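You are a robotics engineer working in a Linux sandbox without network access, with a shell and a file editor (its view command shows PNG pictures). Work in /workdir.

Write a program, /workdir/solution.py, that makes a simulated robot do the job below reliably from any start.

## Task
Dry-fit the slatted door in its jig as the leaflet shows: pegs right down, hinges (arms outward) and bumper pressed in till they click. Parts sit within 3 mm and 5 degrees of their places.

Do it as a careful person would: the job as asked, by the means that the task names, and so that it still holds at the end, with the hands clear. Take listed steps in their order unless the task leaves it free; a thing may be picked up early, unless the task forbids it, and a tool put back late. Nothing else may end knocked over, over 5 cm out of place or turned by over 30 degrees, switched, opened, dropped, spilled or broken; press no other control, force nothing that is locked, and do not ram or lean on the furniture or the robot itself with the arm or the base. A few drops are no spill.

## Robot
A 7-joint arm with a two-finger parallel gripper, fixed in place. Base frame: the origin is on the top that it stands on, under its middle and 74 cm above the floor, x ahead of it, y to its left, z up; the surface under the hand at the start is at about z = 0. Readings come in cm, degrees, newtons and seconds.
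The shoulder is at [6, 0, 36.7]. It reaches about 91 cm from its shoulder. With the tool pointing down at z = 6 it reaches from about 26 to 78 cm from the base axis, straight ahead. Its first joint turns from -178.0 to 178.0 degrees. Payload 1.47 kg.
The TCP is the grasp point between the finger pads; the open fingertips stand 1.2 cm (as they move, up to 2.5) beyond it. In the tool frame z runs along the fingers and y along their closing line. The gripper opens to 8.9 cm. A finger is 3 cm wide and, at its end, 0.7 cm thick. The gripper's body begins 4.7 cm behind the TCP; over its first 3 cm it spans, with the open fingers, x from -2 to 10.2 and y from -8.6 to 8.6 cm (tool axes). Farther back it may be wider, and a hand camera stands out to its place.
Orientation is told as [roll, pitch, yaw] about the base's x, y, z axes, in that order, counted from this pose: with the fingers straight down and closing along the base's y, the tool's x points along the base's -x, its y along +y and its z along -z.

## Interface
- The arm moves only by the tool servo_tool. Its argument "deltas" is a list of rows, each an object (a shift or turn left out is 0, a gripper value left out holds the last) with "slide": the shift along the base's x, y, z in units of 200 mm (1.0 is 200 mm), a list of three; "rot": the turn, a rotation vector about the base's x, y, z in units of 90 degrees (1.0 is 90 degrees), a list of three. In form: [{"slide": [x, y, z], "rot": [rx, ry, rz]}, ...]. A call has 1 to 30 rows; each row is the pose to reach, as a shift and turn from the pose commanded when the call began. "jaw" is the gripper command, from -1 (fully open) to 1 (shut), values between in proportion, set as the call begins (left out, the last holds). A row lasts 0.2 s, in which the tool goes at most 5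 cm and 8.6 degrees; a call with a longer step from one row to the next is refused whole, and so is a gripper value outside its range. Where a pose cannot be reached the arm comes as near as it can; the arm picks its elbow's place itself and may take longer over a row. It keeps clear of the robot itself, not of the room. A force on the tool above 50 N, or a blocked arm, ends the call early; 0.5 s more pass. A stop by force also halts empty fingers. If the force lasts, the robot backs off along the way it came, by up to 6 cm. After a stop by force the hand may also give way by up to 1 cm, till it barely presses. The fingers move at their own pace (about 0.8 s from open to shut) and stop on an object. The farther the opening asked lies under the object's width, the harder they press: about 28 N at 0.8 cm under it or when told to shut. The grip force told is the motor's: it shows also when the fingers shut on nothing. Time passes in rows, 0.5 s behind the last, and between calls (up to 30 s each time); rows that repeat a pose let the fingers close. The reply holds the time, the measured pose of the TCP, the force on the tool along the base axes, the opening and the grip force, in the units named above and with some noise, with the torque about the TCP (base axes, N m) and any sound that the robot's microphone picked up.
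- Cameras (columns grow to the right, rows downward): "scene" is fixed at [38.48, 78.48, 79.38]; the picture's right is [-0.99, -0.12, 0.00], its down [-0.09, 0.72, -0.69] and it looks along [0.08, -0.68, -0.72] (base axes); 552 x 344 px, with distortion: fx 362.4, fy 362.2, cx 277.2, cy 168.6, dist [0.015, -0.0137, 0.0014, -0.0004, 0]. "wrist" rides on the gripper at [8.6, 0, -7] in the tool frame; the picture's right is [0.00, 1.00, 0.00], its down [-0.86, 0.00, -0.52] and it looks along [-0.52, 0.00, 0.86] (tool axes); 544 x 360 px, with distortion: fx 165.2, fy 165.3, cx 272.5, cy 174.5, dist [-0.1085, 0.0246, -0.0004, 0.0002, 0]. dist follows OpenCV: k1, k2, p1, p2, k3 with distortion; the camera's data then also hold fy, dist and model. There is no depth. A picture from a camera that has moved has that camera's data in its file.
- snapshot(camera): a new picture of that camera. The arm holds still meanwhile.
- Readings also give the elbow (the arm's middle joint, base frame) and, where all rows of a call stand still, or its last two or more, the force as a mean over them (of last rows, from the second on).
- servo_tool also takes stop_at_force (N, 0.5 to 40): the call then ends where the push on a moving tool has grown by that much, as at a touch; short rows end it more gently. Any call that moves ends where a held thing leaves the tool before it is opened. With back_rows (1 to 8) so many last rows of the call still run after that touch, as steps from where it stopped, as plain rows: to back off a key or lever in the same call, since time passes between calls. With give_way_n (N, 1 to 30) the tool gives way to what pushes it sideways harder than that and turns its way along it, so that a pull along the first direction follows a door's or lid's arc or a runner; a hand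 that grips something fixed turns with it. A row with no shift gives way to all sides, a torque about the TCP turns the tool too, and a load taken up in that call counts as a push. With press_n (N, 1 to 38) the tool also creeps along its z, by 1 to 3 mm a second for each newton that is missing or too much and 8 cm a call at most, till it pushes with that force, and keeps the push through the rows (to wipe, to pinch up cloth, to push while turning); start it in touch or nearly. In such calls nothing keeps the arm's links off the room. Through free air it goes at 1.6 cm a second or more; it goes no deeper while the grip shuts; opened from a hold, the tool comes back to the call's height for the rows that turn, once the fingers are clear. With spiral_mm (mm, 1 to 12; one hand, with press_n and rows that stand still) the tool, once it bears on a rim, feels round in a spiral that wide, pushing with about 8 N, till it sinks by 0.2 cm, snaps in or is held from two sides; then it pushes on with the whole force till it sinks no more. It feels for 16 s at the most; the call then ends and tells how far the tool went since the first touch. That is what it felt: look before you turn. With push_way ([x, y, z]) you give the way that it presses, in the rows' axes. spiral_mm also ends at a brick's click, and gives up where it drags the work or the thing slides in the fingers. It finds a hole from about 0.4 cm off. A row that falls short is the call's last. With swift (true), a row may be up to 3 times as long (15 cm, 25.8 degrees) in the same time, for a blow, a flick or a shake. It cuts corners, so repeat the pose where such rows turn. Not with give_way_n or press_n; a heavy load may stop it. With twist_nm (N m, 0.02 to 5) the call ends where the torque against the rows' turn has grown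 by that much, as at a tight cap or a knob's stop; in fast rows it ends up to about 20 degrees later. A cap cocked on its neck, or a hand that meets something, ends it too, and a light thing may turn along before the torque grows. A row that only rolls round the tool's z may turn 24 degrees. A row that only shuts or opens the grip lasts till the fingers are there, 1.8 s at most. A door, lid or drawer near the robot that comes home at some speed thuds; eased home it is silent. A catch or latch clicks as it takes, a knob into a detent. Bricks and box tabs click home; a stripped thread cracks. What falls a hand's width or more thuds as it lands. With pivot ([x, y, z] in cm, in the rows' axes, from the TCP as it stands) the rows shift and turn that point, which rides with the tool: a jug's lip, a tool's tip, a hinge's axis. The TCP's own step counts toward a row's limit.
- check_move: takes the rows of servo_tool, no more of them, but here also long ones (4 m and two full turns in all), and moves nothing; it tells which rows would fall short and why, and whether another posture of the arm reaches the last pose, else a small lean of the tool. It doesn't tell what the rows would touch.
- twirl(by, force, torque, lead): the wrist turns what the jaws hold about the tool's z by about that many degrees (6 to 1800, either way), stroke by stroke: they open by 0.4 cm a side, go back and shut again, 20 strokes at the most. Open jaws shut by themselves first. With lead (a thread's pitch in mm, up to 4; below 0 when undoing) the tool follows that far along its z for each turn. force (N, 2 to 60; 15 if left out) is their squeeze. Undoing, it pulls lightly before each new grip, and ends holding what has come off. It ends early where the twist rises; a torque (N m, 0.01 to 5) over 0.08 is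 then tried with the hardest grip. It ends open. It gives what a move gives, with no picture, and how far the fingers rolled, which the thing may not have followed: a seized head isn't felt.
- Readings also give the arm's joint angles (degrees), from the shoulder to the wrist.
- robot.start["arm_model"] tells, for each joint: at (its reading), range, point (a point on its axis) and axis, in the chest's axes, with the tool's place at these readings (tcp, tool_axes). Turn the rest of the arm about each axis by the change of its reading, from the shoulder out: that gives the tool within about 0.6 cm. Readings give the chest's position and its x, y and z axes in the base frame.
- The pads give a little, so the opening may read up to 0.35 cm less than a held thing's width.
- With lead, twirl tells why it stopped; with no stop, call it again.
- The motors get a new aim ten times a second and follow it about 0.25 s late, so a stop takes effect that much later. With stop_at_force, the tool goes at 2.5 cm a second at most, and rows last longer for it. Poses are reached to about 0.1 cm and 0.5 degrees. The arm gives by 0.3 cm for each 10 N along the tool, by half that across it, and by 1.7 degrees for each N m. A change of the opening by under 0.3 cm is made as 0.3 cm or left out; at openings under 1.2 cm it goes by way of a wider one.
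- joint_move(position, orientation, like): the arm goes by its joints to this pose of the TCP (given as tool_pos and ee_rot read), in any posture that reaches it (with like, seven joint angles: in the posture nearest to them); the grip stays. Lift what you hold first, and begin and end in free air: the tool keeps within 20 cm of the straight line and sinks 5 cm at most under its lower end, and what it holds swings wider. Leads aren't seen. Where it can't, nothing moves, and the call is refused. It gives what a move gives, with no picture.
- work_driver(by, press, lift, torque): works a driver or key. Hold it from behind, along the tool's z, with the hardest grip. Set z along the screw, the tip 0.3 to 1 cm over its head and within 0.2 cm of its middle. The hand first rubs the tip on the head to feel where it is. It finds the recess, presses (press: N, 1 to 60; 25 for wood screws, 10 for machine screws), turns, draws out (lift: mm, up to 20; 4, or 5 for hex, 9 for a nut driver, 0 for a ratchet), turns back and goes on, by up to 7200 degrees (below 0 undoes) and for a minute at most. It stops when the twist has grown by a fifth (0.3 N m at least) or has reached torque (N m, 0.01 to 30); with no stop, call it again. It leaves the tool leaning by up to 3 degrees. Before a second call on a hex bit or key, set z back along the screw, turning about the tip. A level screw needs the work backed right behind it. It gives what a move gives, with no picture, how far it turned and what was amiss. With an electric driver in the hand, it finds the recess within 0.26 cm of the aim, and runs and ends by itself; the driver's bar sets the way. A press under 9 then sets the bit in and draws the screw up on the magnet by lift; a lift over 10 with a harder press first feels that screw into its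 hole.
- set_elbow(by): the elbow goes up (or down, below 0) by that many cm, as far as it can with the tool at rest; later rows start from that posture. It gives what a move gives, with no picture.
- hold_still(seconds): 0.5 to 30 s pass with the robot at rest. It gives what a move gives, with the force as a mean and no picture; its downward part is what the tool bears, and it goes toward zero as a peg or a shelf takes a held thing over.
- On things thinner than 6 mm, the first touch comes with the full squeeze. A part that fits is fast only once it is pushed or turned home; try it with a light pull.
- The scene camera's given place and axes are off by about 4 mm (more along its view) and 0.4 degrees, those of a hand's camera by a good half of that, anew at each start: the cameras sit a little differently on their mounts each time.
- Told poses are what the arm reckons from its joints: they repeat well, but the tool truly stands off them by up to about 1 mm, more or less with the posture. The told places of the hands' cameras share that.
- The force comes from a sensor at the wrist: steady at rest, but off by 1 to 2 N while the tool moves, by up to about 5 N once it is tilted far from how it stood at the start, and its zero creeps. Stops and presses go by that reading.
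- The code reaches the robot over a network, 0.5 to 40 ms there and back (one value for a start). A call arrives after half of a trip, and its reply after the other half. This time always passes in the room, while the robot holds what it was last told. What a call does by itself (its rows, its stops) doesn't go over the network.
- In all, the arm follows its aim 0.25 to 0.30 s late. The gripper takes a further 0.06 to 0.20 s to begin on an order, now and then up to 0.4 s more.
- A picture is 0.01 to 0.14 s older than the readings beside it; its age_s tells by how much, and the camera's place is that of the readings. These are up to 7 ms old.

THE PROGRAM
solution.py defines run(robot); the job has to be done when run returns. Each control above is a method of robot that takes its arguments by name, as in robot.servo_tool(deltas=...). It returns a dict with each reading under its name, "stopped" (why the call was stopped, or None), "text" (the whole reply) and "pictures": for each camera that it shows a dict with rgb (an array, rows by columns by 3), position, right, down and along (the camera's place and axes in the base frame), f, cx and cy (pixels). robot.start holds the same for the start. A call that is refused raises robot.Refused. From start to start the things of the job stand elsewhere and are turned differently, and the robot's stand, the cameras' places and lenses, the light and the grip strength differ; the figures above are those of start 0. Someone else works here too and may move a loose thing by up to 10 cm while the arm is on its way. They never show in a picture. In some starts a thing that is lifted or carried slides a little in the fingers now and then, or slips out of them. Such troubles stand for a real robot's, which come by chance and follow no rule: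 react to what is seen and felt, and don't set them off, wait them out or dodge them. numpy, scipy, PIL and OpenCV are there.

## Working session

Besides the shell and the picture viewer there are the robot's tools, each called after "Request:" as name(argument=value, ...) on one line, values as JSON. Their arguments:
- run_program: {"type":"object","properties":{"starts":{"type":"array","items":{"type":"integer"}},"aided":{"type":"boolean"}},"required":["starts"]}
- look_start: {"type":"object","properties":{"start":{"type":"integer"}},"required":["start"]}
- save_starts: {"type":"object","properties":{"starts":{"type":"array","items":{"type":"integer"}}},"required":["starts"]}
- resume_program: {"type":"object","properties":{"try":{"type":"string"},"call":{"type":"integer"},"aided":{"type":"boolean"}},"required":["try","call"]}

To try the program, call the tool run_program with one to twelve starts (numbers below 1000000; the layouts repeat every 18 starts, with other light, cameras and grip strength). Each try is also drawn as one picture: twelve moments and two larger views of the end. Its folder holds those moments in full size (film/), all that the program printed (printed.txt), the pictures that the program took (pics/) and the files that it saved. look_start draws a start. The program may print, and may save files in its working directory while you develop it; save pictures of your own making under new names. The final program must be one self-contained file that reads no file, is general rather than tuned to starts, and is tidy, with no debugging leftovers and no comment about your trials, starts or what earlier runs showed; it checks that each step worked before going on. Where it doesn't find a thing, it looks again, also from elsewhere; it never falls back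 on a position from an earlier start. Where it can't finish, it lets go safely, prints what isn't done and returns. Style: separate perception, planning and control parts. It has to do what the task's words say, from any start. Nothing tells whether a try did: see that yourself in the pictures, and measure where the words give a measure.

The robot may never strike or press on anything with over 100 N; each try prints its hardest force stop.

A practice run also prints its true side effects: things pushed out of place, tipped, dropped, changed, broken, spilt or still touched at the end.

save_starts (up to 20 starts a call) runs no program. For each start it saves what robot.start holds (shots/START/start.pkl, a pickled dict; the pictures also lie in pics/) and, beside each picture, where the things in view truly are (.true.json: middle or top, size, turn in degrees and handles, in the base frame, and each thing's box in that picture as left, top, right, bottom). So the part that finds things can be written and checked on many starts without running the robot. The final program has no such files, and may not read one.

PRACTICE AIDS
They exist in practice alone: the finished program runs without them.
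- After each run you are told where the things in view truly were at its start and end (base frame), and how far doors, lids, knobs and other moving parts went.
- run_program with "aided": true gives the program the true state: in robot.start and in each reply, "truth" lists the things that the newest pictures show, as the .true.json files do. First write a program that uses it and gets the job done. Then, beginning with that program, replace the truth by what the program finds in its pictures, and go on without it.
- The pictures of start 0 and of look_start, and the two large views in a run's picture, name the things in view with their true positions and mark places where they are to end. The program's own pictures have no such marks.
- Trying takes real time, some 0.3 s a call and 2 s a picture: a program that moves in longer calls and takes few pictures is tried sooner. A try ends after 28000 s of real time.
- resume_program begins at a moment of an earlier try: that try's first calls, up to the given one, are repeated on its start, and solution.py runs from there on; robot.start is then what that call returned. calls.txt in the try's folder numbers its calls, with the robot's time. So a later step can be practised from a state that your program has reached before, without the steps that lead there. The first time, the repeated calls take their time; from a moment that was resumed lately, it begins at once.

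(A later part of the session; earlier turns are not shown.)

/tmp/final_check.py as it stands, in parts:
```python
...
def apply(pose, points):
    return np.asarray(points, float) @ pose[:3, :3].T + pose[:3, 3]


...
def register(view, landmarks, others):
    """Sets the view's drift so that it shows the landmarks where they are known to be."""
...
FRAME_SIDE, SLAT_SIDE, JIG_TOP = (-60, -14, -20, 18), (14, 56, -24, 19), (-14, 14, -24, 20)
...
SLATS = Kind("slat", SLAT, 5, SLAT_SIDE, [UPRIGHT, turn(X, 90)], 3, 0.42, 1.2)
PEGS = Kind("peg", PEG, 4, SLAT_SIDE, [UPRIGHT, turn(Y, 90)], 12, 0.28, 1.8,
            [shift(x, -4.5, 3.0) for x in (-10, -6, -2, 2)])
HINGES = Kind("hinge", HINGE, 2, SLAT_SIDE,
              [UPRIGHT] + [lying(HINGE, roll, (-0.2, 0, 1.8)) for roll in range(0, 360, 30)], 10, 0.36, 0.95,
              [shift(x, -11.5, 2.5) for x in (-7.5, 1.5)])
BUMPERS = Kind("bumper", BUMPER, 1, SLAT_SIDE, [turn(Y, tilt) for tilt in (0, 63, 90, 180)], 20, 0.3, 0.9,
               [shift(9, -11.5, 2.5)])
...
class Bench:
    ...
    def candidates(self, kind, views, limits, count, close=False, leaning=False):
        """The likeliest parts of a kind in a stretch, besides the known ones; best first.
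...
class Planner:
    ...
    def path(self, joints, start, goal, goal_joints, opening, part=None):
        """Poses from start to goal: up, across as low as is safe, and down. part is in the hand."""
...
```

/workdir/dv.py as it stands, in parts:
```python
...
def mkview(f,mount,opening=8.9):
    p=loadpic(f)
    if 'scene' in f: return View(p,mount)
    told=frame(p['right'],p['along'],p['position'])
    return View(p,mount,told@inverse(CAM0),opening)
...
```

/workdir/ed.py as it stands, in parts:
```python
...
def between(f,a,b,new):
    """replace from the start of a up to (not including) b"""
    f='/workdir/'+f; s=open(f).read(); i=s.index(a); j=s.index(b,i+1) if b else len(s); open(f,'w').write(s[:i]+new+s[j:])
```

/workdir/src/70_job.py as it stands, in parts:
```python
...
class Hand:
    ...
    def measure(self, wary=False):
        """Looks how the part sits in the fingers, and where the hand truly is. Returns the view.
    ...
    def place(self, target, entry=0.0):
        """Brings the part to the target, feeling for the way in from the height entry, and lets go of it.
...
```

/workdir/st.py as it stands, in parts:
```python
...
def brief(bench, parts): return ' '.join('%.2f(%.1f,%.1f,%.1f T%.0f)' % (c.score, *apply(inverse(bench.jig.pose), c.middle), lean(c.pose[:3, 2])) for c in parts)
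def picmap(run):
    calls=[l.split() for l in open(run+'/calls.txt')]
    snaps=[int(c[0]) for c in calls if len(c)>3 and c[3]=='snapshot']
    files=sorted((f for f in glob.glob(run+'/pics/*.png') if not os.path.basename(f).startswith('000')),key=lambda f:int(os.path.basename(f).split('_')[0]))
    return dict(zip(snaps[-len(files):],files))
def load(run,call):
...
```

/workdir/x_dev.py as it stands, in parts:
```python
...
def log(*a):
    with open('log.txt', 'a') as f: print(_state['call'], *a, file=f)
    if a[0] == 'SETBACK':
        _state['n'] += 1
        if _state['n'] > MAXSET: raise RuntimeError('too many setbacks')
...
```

View /workdir/runs/046_start182/film.png

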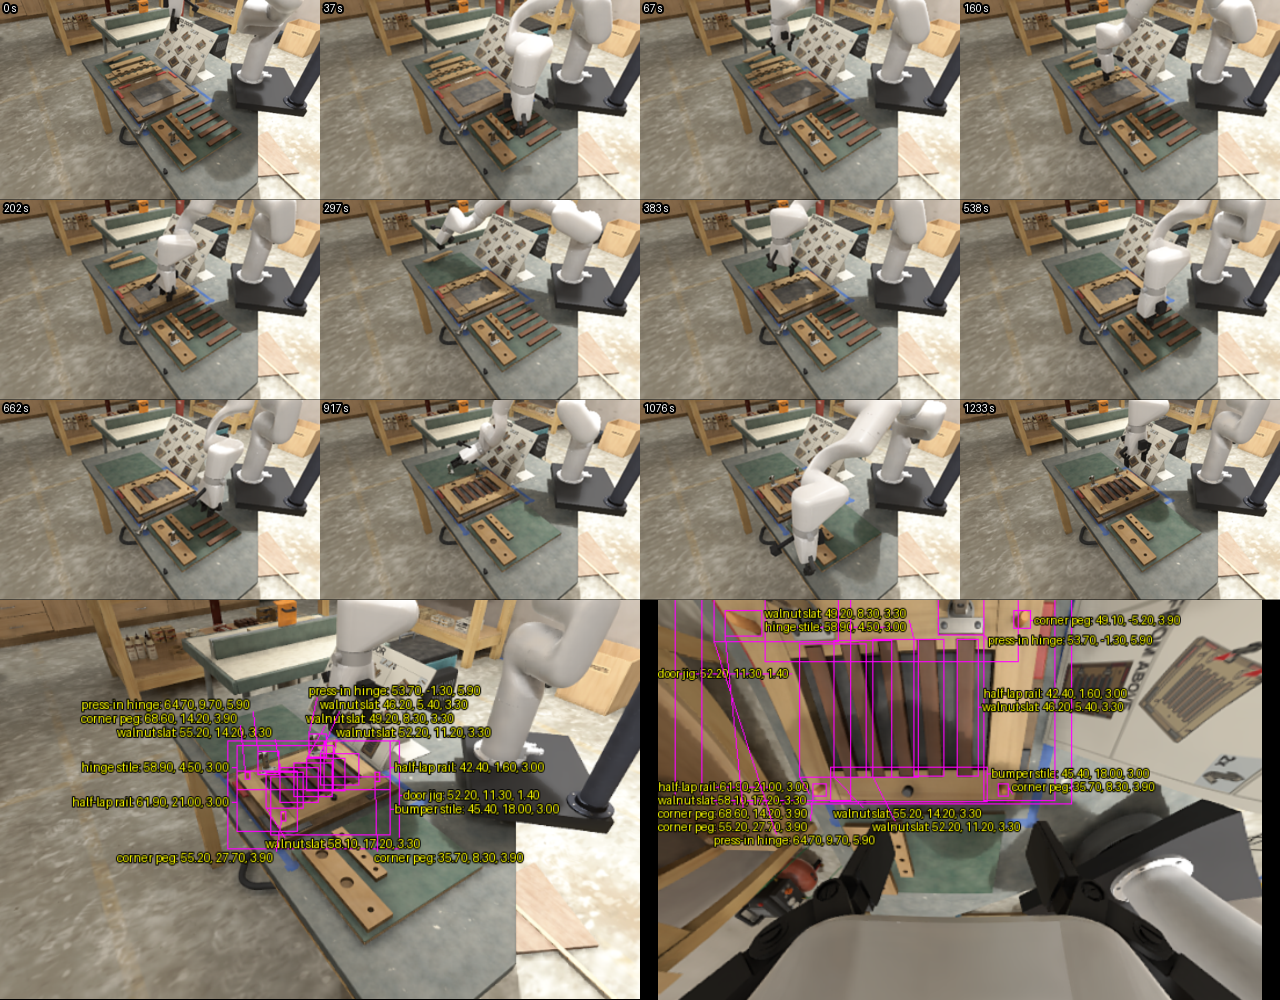

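Request:
run_program(starts=[190,191,192,193,195,196,197,201,202,203,207,210])

```text
start 190: the simulator could not run this start; take another

start 191: the program ran to its end; ended at 942 s after 511 calls; force stops 0; side effects: none; picture: runs/047_start191/film.png
truly, at the start (base frame, cm): door jig middle [48.8, 7.8, 1.4], turned 135.0 degrees; hinge stile middle [68.9, -11.6, 2.1], turned 135.0 degrees; bumper stile middle [63.2, -6.0, 2.1], turned 135.0 degrees; half-lap rail middle [78.6, -14.3, 2.1], turned -137.0 degrees; half-lap rail middle [78.3, -23.8, 2.1], turned -135.0 degrees; walnut slat middle [29.6, 16.8, 1.8], turned -135.0 degrees; walnut slat middle [26.0, 20.4, 1.8], turned -135.0 degrees; walnut slat middle [22.5, 23.9, 1.8], turned -135.0 degrees; walnut slat middle [19.0, 27.4, 1.8], turned -135.0 degrees; walnut slat middle [15.4, 31.0, 1.8], turned -135.0 degrees; press-in hinge middle [40.9, 32.0, 4.5], turned 135.0 degrees; press-in hinge middle [34.5, 38.3, 4.5], turned 135.0 degrees; push-in bumper middle [29.4, 43.5, 2.6], turned 135.0 degrees; slat parts board middle [27.6, 29.0, 1.3], turned 135.0 degrees
truly, at the end (base frame, cm): door jig middle [48.8, 7.8, 1.4], turned 135.0 degrees; hinge stile middle [55.5, 1.0, 3.0], turned 135.0 degrees; bumper stile middle [42.1, 14.5, 3.0], turned 135.0 degrees; half-lap rail middle [39.1, -2.0, 3.0], turned 135.0 degrees; half-lap rail middle [58.6, 17.5, 3.0], turned 135.0 degrees; walnut slat middle [54.8, 13.6, 3.3], turned 135.0 degrees; walnut slat middle [51.8, 10.7, 3.3], turned -45.0 degrees; walnut slat middle [48.8, 7.8, 3.3], turned -45.0 degrees; walnut slat middle [45.9, 4.9, 3.3], turned -45.0 degrees; walnut slat middle [42.9, 1.8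, 3.3], turned -45.0 degrees; corner peg middle [45.8, -8.7, 3.9], turned 135.0 degrees; corner peg middle [32.4, 4.8, 3.9], turned 135.0 degrees; corner peg middle [65.3, 10.7, 3.9], turned 135.0 degrees; corner peg middle [51.8, 24.2, 3.9], turned 135.0 degrees; press-in hinge middle [50.4, -4.8, 5.9], turned 135.0 degrees; press-in hinge middle [61.4, 6.2, 5.9], turned 135.0 degrees
Done: the door is dry-fitted.
calls 511 real 2621 cpu 88 setbacks 0

start 192: the simulator could not run this start; take another

start 193: the program ran to its end; ended at 1181 s after 597 calls; force stops 0; side effects: none; picture: runs/047_start193/film.png
truly, at the start (base frame, cm): door jig middle [40.0, 26.0, 1.4], turned 90.0 degrees; hinge stile middle [40.2, -2.8, 2.1], turned 93.0 degrees; bumper stile middle [39.8, 5.2, 2.1], turned 93.0 degrees; half-lap rail middle [33.6, -10.2, 2.1], turned -177.0 degrees; half-lap rail middle [33.5, -20.8, 2.1], turned -159.0 degrees; walnut slat middle [32.8, 46.0, 1.8], turned -180.0 degrees; walnut slat middle [32.8, 51.0, 1.8], turned -180.0 degrees; walnut slat middle [32.8, 56.0, 1.8], turned -180.0 degrees; walnut slat middle [32.8, 61.0, 1.8], turned -180.0 degrees; walnut slat middle [32.8, 66.0, 1.8], turned -180.0 degrees; corner peg middle [44.5, 46.0, 3.0], turned 90.0 degrees; corner peg middle [44.5, 50.0, 3.0], turned 90.0 degrees; corner peg middle [44.5, 54.0, 3.0], turned 90.0 degrees; corner peg middle [44.5, 58.0, 3.0], turned 90.0 degrees; press-in hinge middle [51.5, 48.7, 4.5], turned 90.0 degrees; press-in hinge middle [51.5, 57.7, 4.5], turned 90.0 degrees
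truly, at the end (base frame, cm): door jig middle [39.9, 25.7, 1.4], turned 89.0 degrees; hinge stile middle [39.7, 16.2, 3.0], turned 89.0 degrees; bumper stile middle [40.1, 35.3, 3.0], turned 89.0 degrees; half-lap rail middle [26.2, 25.9, 3.0], turned -91.0 degrees; half-lap rail middle [53.7, 25.5, 3.0], turned -91.0 degrees; walnut slat middle [48.3, 25.6, 3.3], turned -91.0 degrees; walnut slat middle [44.1, 25.6, 3.3], turned -91.0 degrees; walnut slat middle [39.9, 25.8, 3.3], turned -91.0 degrees; walnut slat middle [35.7, 25.9, 3.3], turned -91.0 degrees; walnut slat middle [31.6, 25.8, 3.3], turned -91.0 degrees; corner peg middle [26.0, 16.4, 3.9], turned 90.0 degrees; corner peg middle [26.3, 35.4, 3.9], turned 90.0 degrees; corner peg middle [53.5, 16.0, 3.9], turned 90.0 degrees; corner peg middle [53.8, 35.0, 3.9], turned 89.0 degrees; press-in hinge middle [31.9, 15.8, 5.9], turned 90.0 degrees; press-in hinge middle [47.5, 15.6, 5.9], turned 89.0 degrees
Done: the door is dry-fitted.
calls 597 real 3025 cpu 148 setbacks 0

start 195: the simulator could not run this start; take another

start 196: the program ran to its end; ended at 1510 s after 733 calls; force stops 0; side effects: none; picture: runs/047_start196/film.png
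truly, at the start (base frame, cm): door jig middle [45.0, -19.0, 1.4], turned 90.0 degrees; hinge stile middle [44.0, -47.4, 2.1], turned 89.0 degrees; bumper stile middle [44.1, -39.4, 2.1], turned 89.0 degrees; half-lap rail middle [41.9, -55.2, 2.1], turned 179.0 degrees; half-lap rail middle [50.3, -65.9, 2.1], turned -22.0 degrees; walnut slat middle [37.8, 1.0, 1.8], turned -180.0 degrees; walnut slat middle [37.8, 6.0, 1.8], turned -180.0 degrees; walnut slat middle [37.8, 11.0, 1.8], turned -180.0 degrees; walnut slat middle [37.8, 16.0, 1.8], turned -180.0 degrees; walnut slat middle [37.8, 21.0, 1.8], turned -180.0 degrees; corner peg middle [49.5, 1.0, 3.0], turned 90.0 degrees; corner peg middle [49.5, 5.0, 3.0], turned 90.0 degrees; corner peg middle [49.5, 9.0, 3.0], turned 90.0 degrees; corner peg middle [49.5, 13.0, 3.0], turned 90.0 degrees; press-in hinge middle [55.0, -3.1, 2.4], turned -103.0 degrees; press-in hinge middle [62.6, 13.8, 2.1], turned -12.0 degrees
truly, at the end (base frame, cm): door jig middle [45.0, -19.0, 1.4], turned 90.0 degrees; hinge stile middle [45.0, -28.5, 3.0], turned 90.0 degrees; bumper stile middle [45.0, -9.5, 3.0], turned 90.0 degrees; half-lap rail middle [31.2, -19.0, 3.0], turned 90.0 degrees; half-lap rail middle [58.8, -19.0, 3.0], turned -90.0 degrees; walnut slat middle [53.3, -18.9, 3.3], turned -90.0 degrees; walnut slat middle [49.2, -19.0, 3.3], turned -90.0 degrees; walnut slat middle [45.0, -19.0, 3.3], turned -90.0 degrees; walnut slat middle [40.8, -19.1, 3.3], turned -90.0 degrees; walnut slat middle [36.7, -19.0, 3.3], turned -90.0 degrees; corner peg middle [31.2, -28.5, 3.9], turned 90.0 degrees; corner peg middle [31.3, -9.5, 3.9], turned 82.0 degrees; corner peg middle [58.7, -28.5, 3.9], turned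 90.0 degrees; corner peg middle [58.8, -9.5, 3.9], turned 90.0 degrees; press-in hinge middle [52.8, -29.0, 5.9], turned 90.0 degrees; press-in hinge middle [37.2, -29.0, 5.9], turned 90.0 degrees
Done: the door is dry-fitted.
calls 733 real 3611 cpu 218 setbacks 0

start 197: the simulator could not run this start; take another

start 201: the program ran to its end; ended at 1632 s after 800 calls; force stops 0; side effects: none; picture: runs/047_start201/film.png
truly, at the start (base frame, cm): door jig middle [48.8, 14.8, 1.4], turned 135.0 degrees; hinge stile middle [68.5, -6.2, 2.1], turned 134.0 degrees; bumper stile middle [62.9, -0.4, 2.1], turned 134.0 degrees; half-lap rail middle [72.4, -13.2, 2.1], turned -136.0 degrees; half-lap rail middle [79.8, -22.2, 1.8], turned -123.0 degrees; walnut slat middle [29.6, 23.9, 1.8], turned -135.0 degrees; walnut slat middle [26.0, 27.4, 1.8], turned -135.0 degrees; walnut slat middle [22.5, 31.0, 1.8], turned -135.0 degrees; walnut slat middle [19.0, 34.5, 1.8], turned -135.0 degrees; walnut slat middle [15.4, 38.0, 1.8], turned -135.0 degrees; corner peg middle [37.8, 32.2, 3.0], turned 135.0 degrees; corner peg middle [35.0, 35.0, 3.0], turned 135.0 degrees; corner peg middle [32.2, 37.8, 3.0], turned 135.0 degrees; corner peg middle [29.3, 40.7, 3.0], turned 135.0 degrees; press-in hinge middle [48.2, 41.7, 2.1], turned 48.0 degrees; press-in hinge middle [34.5, 45.4, 4.5], turned 135.0 degrees
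truly, at the end (base frame, cm): door jig middle [48.8, 14.8, 1.4], turned 135.0 degrees; hinge stile middle [55.5, 8.1, 3.0], turned 135.0 degrees; bumper stile middle [42.0, 21.6, 3.0], turned 135.0 degrees; half-lap rail middle [39.0, 5.1, 3.0], turned 135.0 degrees; half-lap rail middle [58.5, 24.6, 3.0], turned 135.0 degrees; walnut slat middle [54.7, 20.8, 3.3], turned -45.0 degrees; walnut slat middle [51.7, 17.8, 3.3], turned -45.0 degrees; walnut slat middle [48.8, 14.8, 3.3], turned 135.0 degrees; walnut slat middle [45.8, 11.9, 3.3], turned -45.0 degrees; walnut slat middle [42.8, 9.0, 3.3], turned -45.0 degrees; corner peg middle [45.7, -1.6, 3.9], turned 135.0 degrees; corner peg middle [32.3, 11.8, 3.9], turned 142.0 degrees; corner peg middle [65.2, 17.8, 3.9], turned 136.0 degrees; corner peg middle [51.8, 31.3, 3.9], turned 135.0 degrees; press-in hinge middle [61.4, 13.2, 5.9], turned 135.0 degrees; press-in hinge middle [50.3, 2.2, 5.9], turned 135.0 degrees
Done: the door is dry-fitted.
calls 800 real 3809 cpu 220 setbacks 4

start 202: the simulator could not run this start; take another

start 203: the program ran to its end; ended at 1346 s after 666 calls; force stops 0; side effects: none; picture: runs/047_start203/film.png
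truly, at the start (base frame, cm): door jig middle [30.0, -24.0, 1.4], turned 90.0 degrees; hinge stile middle [27.9, -52.4, 2.1], turned 89.0 degrees; bumper stile middle [28.0, -44.4, 2.1], turned 89.0 degrees; half-lap rail middle [25.7, -60.2, 2.1], turned 179.0 degrees; half-lap rail middle [26.7, -68.1, 2.1], turned -10.0 degrees; walnut slat middle [22.8, -4.0, 1.8], turned 180.0 degrees; walnut slat middle [22.8, 1.0, 1.8], turned 180.0 degrees; walnut slat middle [22.8, 6.0, 1.8], turned 180.0 degrees; walnut slat middle [22.8, 11.0, 1.8], turned 180.0 degrees; walnut slat middle [22.8, 16.0, 1.8], turned 180.0 degrees; corner peg middle [34.5, -4.0, 3.0], turned 90.0 degrees; corner peg middle [34.5, 0.0, 3.0], turned 90.0 degrees; corner peg middle [34.5, 4.0, 3.0], turned 90.0 degrees; corner peg middle [34.5, 8.0, 3.0], turned 90.0 degrees; press-in hinge middle [48.4, -4.9, 2.2], turned 0.0 degrees; press-in hinge middle [41.5, 7.7, 4.5], turned 90.0 degrees
truly, at the end (base frame, cm): door jig middle [30.0, -24.0, 1.4], turned 90.0 degrees; hinge stile middle [30.0, -33.5, 3.0], turned 90.0 degrees; bumper stile middle [30.0, -14.5, 3.0], turned 90.0 degrees; half-lap rail middle [16.2, -24.0, 3.0], turned 90.0 degrees; half-lap rail middle [43.8, -24.0, 3.0], turned -90.0 degrees; walnut slat middle [38.4, -24.0, 3.3], turned -90.0 degrees; walnut slat middle [34.2, -24.0, 3.3], turned -90.0 degrees; walnut slat middle [30.1, -24.0, 3.3], turned -90.0 degrees; walnut slat middle [25.8, -24.0, 3.3], turned -90.0 degrees; walnut slat middle [21.7, -24.0, 3.3], turned -90.0 degrees; corner peg middle [16.3, -33.5, 3.9], turned 88.0 degrees; corner peg middle [16.3, -14.4, 3.9], turned 89.0 degrees; corner peg middle [43.7, -33.5, 3.9], turned 90.0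 degrees; corner peg middle [43.8, -14.5, 3.9], turned 91.0 degrees; press-in hinge middle [37.8, -34.0, 5.9], turned 90.0 degrees; press-in hinge middle [22.2, -34.0, 5.9], turned 90.0 degrees
Done: the door is dry-fitted.
calls 666 real 3377 cpu 259 setbacks 1

start 207: the program ran to its end; ended at 1452 s after 716 calls; force stops 0; side effects: none; picture: runs/047_start207/film.png
truly, at the start (base frame, cm): door jig middle [55.9, 7.8, 1.4], turned 135.0 degrees; hinge stile middle [75.9, -11.6, 2.1], turned 135.0 degrees; bumper stile middle [70.3, -6.0, 2.1], turned 135.0 degrees; half-lap rail middle [80.0, -18.5, 2.1], turned -135.0 degrees; half-lap rail middle [85.3, -23.8, 2.1], turned -135.0 degrees; walnut slat middle [36.6, 16.8, 1.8], turned -135.0 degrees; walnut slat middle [33.1, 20.4, 1.8], turned -135.0 degrees; walnut slat middle [29.6, 23.9, 1.8], turned -135.0 degrees; walnut slat middle [26.0, 27.4, 1.8], turned -135.0 degrees; walnut slat middle [22.5, 31.0, 1.8], turned -135.0 degrees; corner peg middle [44.9, 25.1, 3.0], turned 135.0 degrees; corner peg middle [42.1, 27.9, 3.0], turned 135.0 degrees; corner peg middle [39.3, 30.8, 3.0], turned 135.0 degrees; corner peg middle [36.4, 33.6, 3.0], turned 135.0 degrees; press-in hinge middle [54.0, 34.7, 2.0], turned 57.0 degrees; press-in hinge middle [44.8, 44.0, 1.6], turned -52.0 degrees
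truly, at the end (base frame, cm): door jig middle [55.9, 7.8, 1.4], turned 135.0 degrees; hinge stile middle [62.6, 1.0, 3.0], turned 135.0 degrees; bumper stile middle [49.1, 14.5, 3.0], turned 135.0 degrees; half-lap rail middle [46.1, -1.9, 3.0], turned 135.0 degrees; half-lap rail middle [65.6, 17.5, 3.0], turned 135.0 degrees; walnut slat middle [61.8, 13.6, 3.3], turned 135.0 degrees; walnut slat middle [58.8, 10.7, 3.3], turned 135.0 degrees; walnut slat middle [55.8, 7.8, 3.3], turned 135.0 degrees; walnut slat middle [52.8, 4.9, 3.3], turned 135.0 degrees; walnut slat middle [50.0, 1.9, 3.3], turned 135.0 degrees; corner peg middle [39.4, 4.8, 3.9], turned 135.0 degrees; corner peg middle [72.3, 10.8, 3.9], turned 135.0 degrees; corner peg middle [58.9, 24.2, 3.9], turned 136.0 degrees; press-in hinge middle [57.4, -4.9, 5.9], turned 135.0 degrees; press-in hinge middle [68.4, 6.2, 5.9], turned 135.0 degrees; push-in bumper middle [48.7, 14.9, 4.0], turned 135.0 degrees
Done: the door is dry-fitted.
calls 716 real 3739 cpu 187 setbacks 1

start 210: the program ran to its end; ended at 1146 s after 594 calls; force stops 0; side effects: none; picture: runs/047_start210/film.png
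truly, at the start (base frame, cm): door jig middle [35.0, -29.0, 1.4], turned 90.0 degrees; hinge stile middle [34.2, -57.8, 2.1], turned 92.0 degrees; bumper stile middle [33.9, -49.8, 2.1], turned 92.0 degrees; half-lap rail middle [32.4, -65.6, 2.1], turned -178.0 degrees; half-lap rail middle [32.6, -73.1, 2.1], turned -178.0 degrees; walnut slat middle [27.8, -9.0, 1.8], turned 180.0 degrees; walnut slat middle [27.8, -4.0, 1.8], turned 180.0 degrees; walnut slat middle [27.8, 1.0, 1.8], turned 180.0 degrees; walnut slat middle [27.8, 6.0, 1.8], turned 180.0 degrees; walnut slat middle [27.8, 11.0, 1.8], turned 180.0 degrees; corner peg middle [39.5, -9.0, 3.0], turned 90.0 degrees; corner peg middle [39.5, -5.0, 3.0], turned 90.0 degrees; corner peg middle [39.5, -1.0, 3.0], turned 90.0 degrees; corner peg middle [39.5, 3.0, 3.0], turned 90.0 degrees; press-in hinge middle [52.5, -8.7, 2.0], turned 15.0 degrees; press-in hinge middle [46.5, 2.7, 4.5], turned 90.0 degrees
truly, at the end (base frame, cm): door jig middle [35.0, -29.0, 1.4], turned 90.0 degrees; hinge stile middle [35.0, -38.5, 3.0], turned 90.0 degrees; bumper stile middle [35.0, -19.5, 3.0], turned 90.0 degrees; half-lap rail middle [21.2, -29.0, 3.0], turned -90.0 degrees; half-lap rail middle [48.8, -29.0, 3.0], turned 90.0 degrees; walnut slat middle [43.4, -28.9, 3.3], turned -90.0 degrees; walnut slat middle [39.2, -29.0, 3.3], turned -90.0 degrees; walnut slat middle [35.0, -28.9, 3.3], turned 90.0 degrees; walnut slat middle [30.8, -29.1, 3.3], turned -90.0 degrees; walnut slat middle [26.7, -29.1, 3.3], turned -90.0 degrees; corner peg middle [21.3, -19.5, 3.9], turned 91.0 degrees; corner peg middle [48.8, -38.5, 3.9], turned 91.0 degrees; corner peg middle [48.8, -19.5, 3.9], turned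 90.0 degrees; press-in hinge middle [42.8, -39.0, 5.9], turned 90.0 degrees; press-in hinge middle [27.2, -39.0, 5.9], turned 90.0 degrees; push-in bumper middle [35.0, -18.9, 4.0], turned 90.0 degrees
Done: the door is dry-fitted.
calls 594 real 2982 cpu 139 setbacks 0
```

```bash
cd /workdir && ls -d runs/046* runs/047* && for s in 046_start184 047_start190 047_start192 047_start195 047_start197 047_start202; do echo == $s; ls runs/$s 2>&1 | tail -5; tail -3 runs/$s/log.txt 2>/dev/null; done; df -h /workdir | tail -1; du -sh runs; free -g; nproc
```

```text
runs/046_start182
runs/046_start183
runs/046_start185
runs/046_start187
runs/046_start189
runs/047_start190
runs/047_start191
runs/047_start192
runs/047_start193
runs/047_start195
runs/047_start196
runs/047_start197
runs/047_start201
runs/047_start203
runs/047_start207
runs/047_start210
== 046_start184
ls: cannot access 'runs/046_start184': No such file or directory
== 047_start190
log.txt
pics
printed.txt
solution.py
trace.txt
44 stock bumper stile 0.67(-19.9,-0.5,2.1 T1) 0.35(-19.9,-4.6,2.1 T1) 0.33(-19.9,3.7,2.1 T1) 0.15(-35.6,-3.7,1.8 T6) 0.15(-35.5,-0.1,2.0 T1) 0.00(-35.5,4.5,1.8 T4)
44 stock rail 0.81(-35.7,1.5,2.1 T0) 0.73(-44.9,-2.2,2.1 T0) 0.34(-35.7,-1.5,2.1 T0) 0.33(-35.7,4.5,2.0 T0) 0.33(-44.5,0.8,2.1 T1) 0.24(-35.7,-6.8,2.0 T0) 0.20(-38.7,1.0,2.0 T3)
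44 stock slat 0.62(30.0,7.2,1.8 T2) 0.62(25.0,7.3,1.7 T2) 0.61(40.0,7.1,1.9 T1) 0.59(20.0,7.3,1.6 T2) 0.58(35.0,7.2,1.7 T0) 0.37(20.0,1.9,1.7 T2) 0.37(30.1,1.9,1.8 T2) 0.19(24.8,3.9,2.3 T84) 0.15(34.8,1.8,1.8 T3)
== 047_start192
log.txt
pics
printed.txt
solution.py
trace.txt
46 stock bumper stile 0.68(-20.8,1.0,2.1 T0) 0.35(-20.6,-3.1,2.1 T1) 0.32(-20.9,5.2,2.1 T0) 0.20(-36.8,3.2,1.8 T6) 0.20(-36.2,-0.9,2.1 T0) 0.00(-44.1,6.2,2.1 T6)
46 stock rail 0.83(-36.6,2.6,2.1 T0) 0.83(-44.1,2.3,2.0 T0) 0.36(-44.2,5.3,2.0 T0) 0.35(-36.7,5.5,2.1 T0) 0.22(-40.0,3.0,2.1 T3) 0.19(-33.3,2.1,2.2 T3) 0.17(-36.4,-2.3,2.1 T0)
46 stock slat 0.67(35.0,7.2,1.7 T0) 0.66(30.0,7.2,1.8 T2) 0.66(25.0,7.3,1.6 T2) 0.65(40.0,7.2,1.7 T3) 0.61(20.0,7.3,1.6 T1) 0.38(25.0,1.9,1.6 T2) 0.36(30.1,1.9,1.8 T1) 0.14(34.9,11.9,2.4 T93)
== 047_start195
log.txt
pics
printed.txt
solution.py
trace.txt
44 stock bumper stile 0.68(-21.1,0.6,2.1 T0) 0.36(-21.0,-3.6,2.1 T0) 0.33(-21.3,4.7,2.1 T0) 0.32(-20.8,-7.8,2.1 T0) 0.23(-37.2,2.6,1.9 T3) 0.00(-37.0,-1.4,1.8 T7)
44 stock rail 0.84(-37.0,2.0,2.1 T0) 0.84(-44.5,1.7,2.1 T0) 0.36(-44.6,4.7,2.1 T0) 0.24(-40.6,2.5,2.2 T1) 0.20(-36.8,-2.8,2.1 T0) 0.18(-46.2,-8.3,2.1 T6) 0.14(-39.1,-0.4,2.3 T4)
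44 stock slat 0.64(40.0,7.1,1.9 T1) 0.59(20.0,7.2,1.8 T1) 0.58(25.0,7.3,1.6 T1) 0.58(30.1,7.2,1.8 T1) 0.54(35.0,7.2,1.8 T1) 0.39(25.0,1.9,1.7 T2) 0.29(30.0,1.8,1.8 T2) 0.21(20.1,4.0,2.0 T65) 0.21(20.0,11.3,1.7 T3) 0.14(34.9,1.6,1.7 T7)
== 047_start197
log.txt
pics
printed.txt
solution.py
trace.txt
45 stock bumper stile 0.68(-19.9,-0.5,2.1 T1) 0.31(-19.9,3.7,2.1 T1) 0.29(-19.9,-4.7,2.2 T2) 0.24(-35.9,5.4,2.0 T4) 0.20(-20.2,-8.9,2.2 T2) 0.00(-35.9,-1.5,1.9 T4)
45 stock rail 0.86(-43.2,1.5,2.1 T0) 0.85(-35.7,1.5,2.1 T0) 0.36(-35.7,-1.5,2.1 T0) 0.34(-43.1,4.4,2.1 T0) 0.33(-35.7,4.5,2.1 T1) 0.33(-43.2,-1.5,2.1 T0) 0.19(-35.7,-5.5,2.1 T0)
45 stock slat 0.68(40.1,6.8,1.7 T2) 0.67(35.1,6.8,1.7 T1) 0.66(20.1,6.8,1.7 T1) 0.63(25.1,6.8,1.7 T2) 0.62(30.1,6.8,1.7 T0) 0.36(20.1,1.5,1.8 T1) 0.33(30.1,1.5,1.7 T2) 0.31(25.1,1.5,1.7 T2) 0.11(29.1,9.6,2.5 T88)
== 047_start202
ls: cannot access 'runs/047_start202': No such file or directory
/dev/vda        252G  4.4G   77G   6% /
2.9G	runs
               total        used        free      shared  buff/cache   available
Mem:               3           0           3           0           0           3
Swap:              0           0           0
2
```

```bash
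cd /workdir && for s in 201 203 207; do echo == $s; grep -B5 -A3 SETBACK runs/047_start$s/log.txt | grep -v "push" | cut -c1-160; done
```

```text
== 201
122 DONE 2 rail 249.6
132 review [0.68] [-0.00 0.01 0.00 | 0.0 0.0 -0.0] 0.02
144 TURN rail 2.53 [-47.83 2.57 4.01 | -177.3 -32.3 -107.8] [-36.55 -2.54 4.81 | -180.0 -29.9 -106.4]
148 last look rail 0.76 moved 0.34 1.4
151 gripped 0.00 of 4.50 [-1.15  0.54  4.98] off 1.41 1.31
153 SETBACK the rail is not as it was seen
160 inspect rail 0.80(-50.0,4.5,0.9 T0) 0.34(-50.3,1.5,0.9 T0) 0.31(-49.7,7.5,0.9 T0)
172 TURN rail 2.53 [-49.41 8.52 3.63 | -180.0 -30.0 -123.1] [-33.70 2.74 4.80 | -180.0 -29.9 -123.1]
176 last look rail 0.85 moved 0.06 0.0
178 gripped 0.00 of 4.50 [-1.09 -0.49  7.9 ] off 1.14 0.47
180 SETBACK the rail is not as it was seen
187 inspect rail 0.74(-50.1,4.1,0.8 T0) 0.29(-50.5,1.2,0.8 T0) 0.17(-49.8,7.1,1.4 T14)
199 TURN rail 2.26 [-49.99 3.42 3.32 | 179.9 -54.8 -113.2] [-39.40 -1.16 4.60 | -179.9 -54.9 -113.3]
205 last look rail 0.80 moved 0.05 0.3
--
616 TURN hinge 4.05 [19.60 -19.83 3.90 | 179.2 -1.6 -86.5] [36.21 6.08 5.07 | -147.5 -24.7 -162.2]
620 last look hinge 0.40 moved 0.21 2.9
624 gripped 1.41 of 1.24 [0.14 0.54 0.75] off 0.03 0.11
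626 no swing [  78.61982974  -13.99486422    0.          158.22677998  -77.85270177   29.94358478 -193.07982164] None
626 no swing None None
629 SETBACK the hinge slipped out
643 inspect hinge 0.47(15.8,1.8,2.5 T65) 0.47(15.8,1.8,2.5 T65) 0.31(15.5,2.0,0.9 T104)
643 TURN hinge 2.31 [16.23 3.94 5.31 | 171.3 -9.2 -90.0] [25.44 10.11 7.32 | 179.8 55.0 134.9]
647 last look hinge 0.59 moved 0.08 2.8
650 gripped 1.41 of 1.24 [-0.17  0.62  0.57] off 0.05 0.25
653 no swing [ 34.6180695  -30.8412183    0.         176.40713326  95.02785298  42.5914166   43.45730487] stopped in row 5: the held thing left the tool; the co
654 no swing [ 34.60657111 -30.88334899   0.         176.43411654  95.01943725  42.5888032   43.45445077] stopped in row 5: the held thing left the tool; the co
655 SETBACK the hinge slipped out
668 inspect hinge 0.14(2.8,-4.1,4.8 T124) 0.14(-0.3,-8.4,4.9 T132) 0.13(-0.2,-10.2,4.7 T76)
668 inspect hinge 0.33(1.1,-24.3,1.6 T131) 0.30(4.5,-23.0,1.5 T83) 0.26(4.4,-20.6,2.2 T84)
686 stock hinge 0.45(23.8,6.6,2.8 T87) 0.19(48.0,-24.0,2.3 T81) 0.15(25.1,16.3,3.2 T80) 0.15(24.4,-23.3,2.0 T97) 0.15(18.6,-15.2,2.3 T108) 0.14(16.8,-23.2,2.1 T
== 203
347 DONE 10 slat 636.0
347 MOVE slat 1.21 [35.02 6.75 4.30 | -180.0 15.0 -89.9]
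351 last look slat 0.64 moved 0.06 0.1
353 gripped 2.00 of 2.00 [ 0.2  -0.1  -0.19] off 0.09 0.17
361 in hand 0.62 [-0.01 0.02 0.01 | 0.0 -0.0 0.1] drift 0.08 0.02 jig 0.67
364 SETBACK the slat slipped out
374 inspect slat 0.58(-0.0,4.2,3.2 T0) 0.46(2.8,4.2,3.0 T5) 0.46(-0.1,4.2,2.8 T4)
376   home? slat 0.65 False [-0.02 0.07 0.06 | -0.1 -1.1 -1.0] 0.24
379   home? slat 0.56 True [-0.17 0.07 -0.00 | -0.0 0.0 -0.6] 0.24
== 207
482 inspect hinge 0.53(20.4,-17.6,2.0 T79) 0.53(20.4,-17.6,2.0 T78) 0.53(20.4,-17.6,2.0 T79)
491 inspect hinge 0.59(33.5,-17.7,1.5 T87) 0.36(33.6,-17.7,1.7 T80) 0.32(33.5,-17.8,1.8 T80)
491 TURN hinge 2.57 [16.81 -16.71 4.02 | -157.3 -40.7 -28.5] [27.30 9.77 8.16 | -179.9 35.0 45.1]
497 last look hinge 0.60 moved 0.13 2.0
500 gripped 1.41 of 1.24 [-0.02 -1.11 -0.32] off 0.05 0.29
504 SETBACK the hinge slipped out
518 inspect hinge 0.24(30.3,13.1,3.0 T120) 0.22(30.3,12.7,2.7 T114) 0.19(30.5,11.8,3.5 T115)
518 inspect hinge 0.46(31.2,13.1,2.1 T107) 0.18(29.4,11.6,4.1 T2) 0.18(13.6,18.0,4.8 T77)
528 inspect hinge 0.49(31.2,13.1,2.1 T107) 0.49(31.2,13.1,2.1 T107) 0.24(31.2,13.2,2.2 T111)
```

```bash
cd /workdir && cat > t101.py <<'E'
import resource,time
def rss(): return resource.getrusage(resource.RUSAGE_SELF).ru_maxrss/1024
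from st import *
print('loaded',rss())
run=glob.glob('runs/047_start207')[0]; pm=picmap(run)
first=sorted(glob.glob(run+'/s*.pkl'))[0]; c0=int(os.path.basename(first)[1:5])
b,V,F=load('047_start207',c0)
calls=[c for c in sorted(pm) if c<c0 and 'wrist' in pm[c]]
print(calls)
m=V[0].mount
views=[mkview(pm[c],m) for c in calls[3:9]]
for v in views: register(v,b.landmarks,b.bodies)
print('views',rss())
for kind in (SLATS,PEGS,HINGES,BUMPERS):
    keep=b.parts; b.parts=[p for p in b.parts if p.kind is not kind]
    t=time.time(); f=b.candidates(kind,views,SLAT_SIDE,7); print(kind.name,'%.1fs'%(time.time()-t),rss(),brief(b,f[:4])); b.parts=keep
E
python3 t101.py
```

```text
loaded 85.51171875
[7, 10, 13, 16, 19, 22, 25, 28, 31, 34, 37, 40, 43]
views 146.58984375
slat 3.1s 250.3671875 0.70(20.0,7.3,1.5 T1) 0.67(25.1,7.3,1.7 T4) 0.66(40.0,7.2,1.8 T2) 0.65(35.0,7.2,1.7 T1)
peg 3.1s 312.81640625 0.39(24.1,-4.4,2.9 T3) 0.39(20.0,-4.4,2.9 T5) 0.36(28.0,-4.5,2.9 T3) 0.36(32.1,-4.4,2.9 T2)
hinge 11.9s 487.28125 0.50(33.5,-17.7,1.5 T86) 0.45(20.4,-17.6,2.0 T76) 0.21(18.6,-15.3,3.2 T112) 0.18(51.8,-23.2,3.0 T3)
bumper 3.5s 487.28125 1.04(39.1,-11.5,2.5 T1) 0.13(29.8,-17.3,1.0 T65) 0.11(29.5,-15.9,1.8 T67) 0.09(24.0,-16.1,1.8 T65)
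```

```bash
cd /workdir && cp -r src src_047 && python3 - <<'E'
from ed import *
between('src/25_search.py','        self._flat, self._maps = {}, {}','    @staticmethod\n    def _edge_field','''        self._maps = {}

    def _flattened(self, level):
        """Each view as seen from above at a level, with its pixels per cell and its weights."""
        grid = apply(self.origin, np.stack(np.broadcast_arrays(self.xs, self.ys[:, None], level * self.layer), -1))
        for view, mask in zip(self.views, self.masks):
            pixels = view.pixels(grid).astype(np.float32)
            clear = cv2.remap(mask, pixels, None, cv2.INTER_NEAREST) > 0
            rates = [np.linalg.norm(np.gradient(pixels, axis=k), axis=-1) for k in (0, 1)]
            rate = np.sqrt(rates[0] * rates[1]) + 1e-6
            if clear.any():
                blur = max(0.1, 0.4 * float(np.percentile(rate[clear], 70)) - 0.4)
                rgb = cv2.remap(cv2.GaussianBlur(view.smooth, (0, 0), blur), pixels, None, cv2.INTER_LINEAR,
                                borderMode=cv2.BORDER_REPLICATE)
                yield view, rgb, np.minimum(rate, 1), clear * rate

    def _blend(self, level, measure):
        """The views' mean, which counts for less where only one of them shows the place."""
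        flat = list(self._flattened(level))
        weights = [weight for *_, weight in flat] + [np.full((len(self.ys), len(self.xs)), 1e-3)]
        total = np.sum(weights, axis=0) + 0.6 * np.max(weights, axis=0)
        return sum(measure(view, rgb, rate) * weight for view, rgb, rate, weight in flat) / total

''')
E
python3 t101.py
```

```text
loaded 85.453125
[7, 10, 13, 16, 19, 22, 25, 28, 31, 34, 37, 40, 43]
views 146.75
slat 3.2s 186.76171875 0.70(20.0,7.3,1.5 T1) 0.67(25.1,7.3,1.7 T4) 0.66(40.0,7.2,1.8 T2) 0.65(35.0,7.2,1.7 T1)
peg 3.6s 203.875 0.39(24.1,-4.4,2.9 T3) 0.39(20.0,-4.4,2.9 T5) 0.36(28.0,-4.5,2.9 T3) 0.36(32.1,-4.4,2.9 T2)
hinge 12.2s 286.76953125 0.50(33.5,-17.7,1.5 T86) 0.45(20.4,-17.6,2.0 T76) 0.21(18.6,-15.3,3.2 T112) 0.18(51.8,-23.2,3.0 T3)
bumper 3.8s 286.76953125 1.04(39.1,-11.5,2.5 T1) 0.13(29.8,-17.3,1.0 T65) 0.11(29.5,-15.9,1.8 T67) 0.09(24.0,-16.1,1.8 T65)
```

```bash
cd /workdir && cat > t102.py <<'E'
import glob,re,collections
C=collections.Counter(); S=collections.Counter()
for d in sorted(glob.glob('runs/0[34]*')):
    n=int(d[5:8])
    if n<35: continue
    try: L=open(d+'/log.txt').read().split('\n')
    except: continue
    cur=None; ev=[]
    for l in L:
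        m=re.match(r'(\d+) (MOVE|TURN) ([a-z ]+) \d',l)
        if m: cur=[m.group(2),m.group(3),l,None]; continue
        if cur and ' gripped ' in l and cur[3] is None:
            cur[3]=l; w=l.split()
            if abs(float(w[2])-float(w[4]))<0.5: C[cur[0],cur[1]]+=1
        if cur and 'slipped out' in l and 'SETBACK' in l:
            S[cur[0],cur[1]]+=1; ev.append('%s-%s'%(cur[0][0],cur[1].replace(' ','')))
            if cur[0]=='TURN' and cur[1]=='hinge': print('   ',d,cur[2][:120],'|',cur[3][:30],'|',l[:4])
            cur=None
    if ev: print(d,ev)
for k in sorted(C): print(k,C[k],S[k],'%.0f%%'%(100*S[k]/C[k]))
E
python3 t102.py
```

```text
runs/035_start128 ['M-rail', 'M-peg', 'M-peg', 'M-hinge']
runs/035_start130 ['M-hingestile', 'M-hinge', 'T-bumper']
runs/035_start131 ['M-slat', 'M-slat']
runs/036_start141 ['M-rail', 'M-rail', 'M-slat', 'M-hinge']
runs/038_start153 ['M-hingestile', 'M-bumperstile', 'M-slat']
runs/038_start160 ['M-hingestile', 'M-bumperstile', 'M-bumper']
runs/041_start1020 ['M-rail']
runs/042_start167 ['M-peg', 'M-slat']
runs/042_start177 ['M-rail', 'M-rail']
runs/044_start1034 ['M-bumperstile']
runs/044_start1040 ['T-slat']
runs/045_start1040 ['M-slat']
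runs/046_start183 ['M-hingestile', 'M-rail']
runs/046_start185 ['M-hingestile', 'T-bumper']
runs/046_start187 ['M-rail']
    runs/047_start201 616 TURN hinge 4.05 [19.60 -19.83 3.90 | 179.2 -1.6 -86.5] [36.21 6.08 5.07 | -147.5 -24.7 -162.2] | 624 gripped 1.41 of 1.24 [0.14 | 629 
    runs/047_start201 643 TURN hinge 2.31 [16.23 3.94 5.31 | 171.3 -9.2 -90.0] [25.44 10.11 7.32 | 179.8 55.0 134.9] | 650 gripped 1.41 of 1.24 [-0.1 | 655 
runs/047_start201 ['T-hinge', 'T-hinge']
runs/047_start203 ['M-slat']
    runs/047_start207 491 TURN hinge 2.57 [16.81 -16.71 4.02 | -157.3 -40.7 -28.5] [27.30 9.77 8.16 | -179.9 35.0 45.1] | 500 gripped 1.41 of 1.24 [-0.0 | 504 
runs/047_start207 ['T-hinge']
('MOVE', 'bumper') 36 1 3%
('MOVE', 'bumper stile') 55 3 5%
('MOVE', 'hinge') 74 3 4%
('MOVE', 'hinge stile') 57 5 9%
('MOVE', 'peg') 190 3 2%
('MOVE', 'rail') 110 8 7%
('MOVE', 'slat') 203 7 3%
('TURN', 'bumper') 39 2 5%
('TURN', 'hinge') 51 3 6%
('TURN', 'peg') 5 0 0%
('TURN', 'rail') 2 0 0%
('TURN', 'slat') 4 1 25%
```

```bash
cd /workdir && awk '$1>=600 && $1<=720' runs/047_start201/log.txt | grep -v push | cut -c1-200; awk '$1>=620 && $1<=656' runs/047_start201/trace.txt | cut -c1-330
```

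```text
606 stock hinge 0.27(19.4,-18.5,1.7 T90) 0.18(22.5,-22.1,2.1 T110) 0.17(22.2,-17.0,3.2 T107) 0.17(15.5,-20.4,2.0 T80) 0.16(28.3,-20.4,1.9 T86) 0.15(19.0,-23.3,2.3 T83) 0.14(31.7,-22.9,2.2 T104) 0.13(3
616 inspect hinge 0.47(19.5,-18.5,2.2 T103) 0.36(20.0,-18.4,2.0 T104) 0.30(19.2,-18.5,1.9 T103)
616 TURN hinge 4.05 [19.60 -19.83 3.90 | 179.2 -1.6 -86.5] [36.21 6.08 5.07 | -147.5 -24.7 -162.2]
620 last look hinge 0.40 moved 0.21 2.9
624 gripped 1.41 of 1.24 [0.14 0.54 0.75] off 0.03 0.11
626 no swing [  78.61982974  -13.99486422    0.          158.22677998  -77.85270177   29.94358478 -193.07982164] None
626 no swing None None
629 SETBACK the hinge slipped out
643 inspect hinge 0.47(15.8,1.8,2.5 T65) 0.47(15.8,1.8,2.5 T65) 0.31(15.5,2.0,0.9 T104)
643 TURN hinge 2.31 [16.23 3.94 5.31 | 171.3 -9.2 -90.0] [25.44 10.11 7.32 | 179.8 55.0 134.9]
647 last look hinge 0.59 moved 0.08 2.8
650 gripped 1.41 of 1.24 [-0.17  0.62  0.57] off 0.05 0.25
653 no swing [ 34.6180695  -30.8412183    0.         176.40713326  95.02785298  42.5914166   43.45730487] stopped in row 5: the held thing left the tool; the commanded pose is now the measured one
654 no swing [ 34.60657111 -30.88334899   0.         176.43411654  95.01943725  42.5888032   43.45445077] stopped in row 5: the held thing left the tool; the commanded pose is now the measured one
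655 SETBACK the hinge slipped out
668 inspect hinge 0.14(2.8,-4.1,4.8 T124) 0.14(-0.3,-8.4,4.9 T132) 0.13(-0.2,-10.2,4.7 T76)
668 inspect hinge 0.33(1.1,-24.3,1.6 T131) 0.30(4.5,-23.0,1.5 T83) 0.26(4.4,-20.6,2.2 T84)
686 stock hinge 0.45(23.8,6.6,2.8 T87) 0.19(48.0,-24.0,2.3 T81) 0.15(25.1,16.3,3.2 T80) 0.15(24.4,-23.3,2.0 T97) 0.15(18.6,-15.2,2.3 T108) 0.14(16.8,-23.2,2.1 T98) 0.14(15.6,-20.1,1.7 T86) 0.13(16.1,-
695 inspect hinge 0.56(23.9,6.5,2.8 T88) 0.55(23.9,6.6,2.8 T89) 0.55(23.9,6.5,2.8 T88)
695 TURN hinge 2.52 [26.74 7.66 4.44 | -179.6 -33.4 -159.3] [25.44 10.11 7.32 | 179.8 55.0 134.9]
698 elbow [100.  40. -11. 122. 142. -39. -30.] [ 76.  16.   0. 147. -59.  39. 154.] 55.59 63.43261634605937
698 travel trouble True None [100.  40. -11. 122. 142. -39. -30.] [ 76.  16.   0. 147. -59.  39. 154.]
704 last look hinge 0.60 moved 0.08 0.6
707 gripped 1.41 of 1.24 [0.07 0.33 0.68] off 0.07 0.13
710 no swing [ 34.61280178 -30.8444848    0.         176.40937512  95.02217563  42.59428146  43.45907942] None
711 no swing [ 34.60120303 -30.88671919   0.         176.43644755  95.01359799  42.59178999  43.4563986 ] None
715 in hand 0.66 [0.04 0.05 -0.01 | 0.1 -0.2 -0.0] drift 0.03 0.02 jig 0.51
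717   lowered True [0.06 0.02 0.06 | 0.0 -0.2 0.2] [0.3 0.6 0.3] [-0.11, -0.01, 0.0]
621 1 {'jaw': 0.49662921348314604} [49.04 42.63 9.06 | 179.1 -1.7 48.4] [48.98, 42.6, 8.96] [-0.04  0.62  0.69] 2.24 [ 65.3  46.8 -23.9  94.9  24.7  41.8 -18.4] []
622 19 {'stop_at_force': 7} [49.16 42.57 3.65 | -179.3 0.2 47.0] [49.12, 42.61, 3.54] [0.  0.5 0.6] 2.24 [ 61.5  54.3 -20.4  90.   26.7  41.  -18.5] []
623 1 {} [49.18 42.55 3.71 | -179.3 0.2 47.0] [49.12, 42.6, 3.56] [-0.1  0.4  0.5] 2.24 [ 61.5  54.2 -20.4  90.   26.7  41.  -18.5] []
624 1 {'jaw': 1.0} [49.15 42.58 3.62 | -179.3 0.2 47.0] [49.14, 42.57, 3.67] [0.14 0.54 0.75] 1.41 [ 61.5  54.1 -20.4  90.   26.6  41.1 -18.5] []
625 3 {} [49.15 42.58 5.27 | -179.3 0.2 47.0] [49.11, 42.55, 5.22] [0.4 0.6 0.2] 1.41 [ 61.9  52.  -21.   91.   25.9  42.2 -18.1] []
626 6 {} [49.15 42.58 24.00 | -179.3 0.2 47.0] [49.11, 42.58, 24.0] [ 0.2  0.8 -0.1] 1.41 [ 65.6  33.9 -27.3  88.4  17.5  62.3 -13. ] []
628 30 {} [35.47 27.91 18.56 | -164.0 -13.4 -175.4] [35.46, 27.9, 18.55] [0.  0.9 0.6] 1.27 [  26.9   16.2   19.4  120.6   -9.5   65.2 -134.4] []
629 29 {} [19.01 36.18 5.94 | -147.4 -24.8 -27.3] [35.32, 27.97, 18.45] [0.  0.9 0.8] 0.0 [  27.    16.2   19.6  120.9  -10.    64.9 -135.2] ['heard: thud', 'stopped in row 1: the held thing left the tool; the commanded pose is now the measured one']
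630 1 {'jaw': 0.49662921348314604} [35.32 27.97 18.45 | -163.9 -13.5 -173.9] [35.33, 27.97, 18.45] [0.05 0.7  0.84] 2.2 [  27.    16.2   19.6  120.9  -10.    64.9 -135.1] []
631 4 {} [35.71 28.57 20.32 | -163.9 -13.5 -173.9] [35.73, 28.58, 20.31] [0.  0.7 0.7] 2.2 [  27.    15.4   20.   118.5   -9.4   68.  -135.5] []
632 1 {} [36.29 29.47 23.12 | -163.9 -13.5 -173.9] [36.23, 29.48, 23.1] [0.  0.6 0.8] 2.2 [  27.2   14.5   20.5  114.5   -8.7   72.9 -135.8] []
633 1 {'jaw': -1.0} [36.29 29.47 23.12 | -163.9 -13.5 -173.9] [36.26, 29.49, 23.09] [0.06 0.66 0.79] 8.87 [  27.2   14.6   20.5  114.4   -8.7   72.9 -135.8] []
634 8 {} [42.70 29.31 11.00 | 180.0 0.0 -165.1] [42.71, 29.32, 11.02] [-0.3  0.1  0.7] 8.87 [  20.    23.5   17.9  128.3  -13.8   30.1 -146.4] []
637 30 {} [41.29 32.83 11.00 | 180.0 0.0 42.1] [41.33, 32.8, 10.99] [0.  0.4 0.6] 8.87 [ 52.8  24.2  -9.6 125.9   7.8  30.4  -4.6] []
638 23 {} [40.22 35.53 11.00 | 180.0 0.0 -75.1] [40.25, 35.51, 10.96] [0.  0.8 0.6] 8.87 [ 78.7  30.3 -32.5 122.1  28.4  34.9 101.2] []
641 12 {} [28.34 31.54 11.00 | 180.0 0.0 14.9] [28.34, 31.58, 11.01] [0.2 0.6 0.9] 8.87 [ 73.1  11.8 -17.  146.3   8.8  22.5  33.5] []
644 14 {} [33.55 23.51 10.17 | 171.3 -9.3 45.0] [33.54, 23.48, 10.11] [0.1 0.4 0.5] 8.87 [ 69.9   9.9 -30.6 157.  -32.3   5.3  27.7] []
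645 1 {'jaw': 0.15955056179775284} [33.55 23.51 10.17 | 171.3 -9.3 45.0] [33.53, 23.48, 10.11] [0.25 0.53 0.75] 3.72 [ 70.    9.9 -30.7 157.1 -32.3   5.3  27.8] []
648 1 {'jaw': 0.49662921348314604} [33.55 23.51 10.17 | 171.3 -9.3 45.0] [33.53, 23.48, 10.11] [0.25 0.53 0.79] 2.2 [ 70.    9.9 -30.7 157.1 -32.3   5.3  27.8] []
649 17 {'stop_at_force': 7} [34.74 23.60 5.48 | 172.4 -7.5 43.1] [34.79, 23.58, 5.47] [0.  0.8 1. ] 2.2 [ 59.   22.  -20.2 152.2 -26.1  -0.7  24.2] []
650 1 {'jaw': 1.0} [34.74 23.60 5.48 | 172.4 -7.5 43.1] [34.79, 23.59, 5.48] [-0.17  0.62  0.57] 1.41 [ 59.   21.9 -20.1 152.2 -26.1  -0.7  24.2] []
651 3 {} [34.74 23.60 7.13 | 172.4 -7.5 43.1] [34.78, 23.54, 7.05] [0.2 0.5 0.5] 1.41 [ 60.7  18.  -20.9 153.5 -20.8   2.3  19.3] []
652 5 {} [34.74 23.60 24.00 | 172.4 -7.5 43.1] [34.77, 23.58, 24.05] [0.2 0.6 0.7] 0.0 [ 61.2 -16.9 -19.3 150.9 -20.5  39.5  15. ] ['heard: thud', 'stopped in row 5: the held thing left the tool; the commanded pose is now the measured one']
656 1 {'jaw': 0.49662921348314604} [53.10 19.05 32.02 | 180.0 0.0 22.0] [53.14, 19.02, 32.02] [0.03 0.7  0.73] 2.2 [ 22.    7.6   0.  108.9  -0.1  63.4   0. ] []
```

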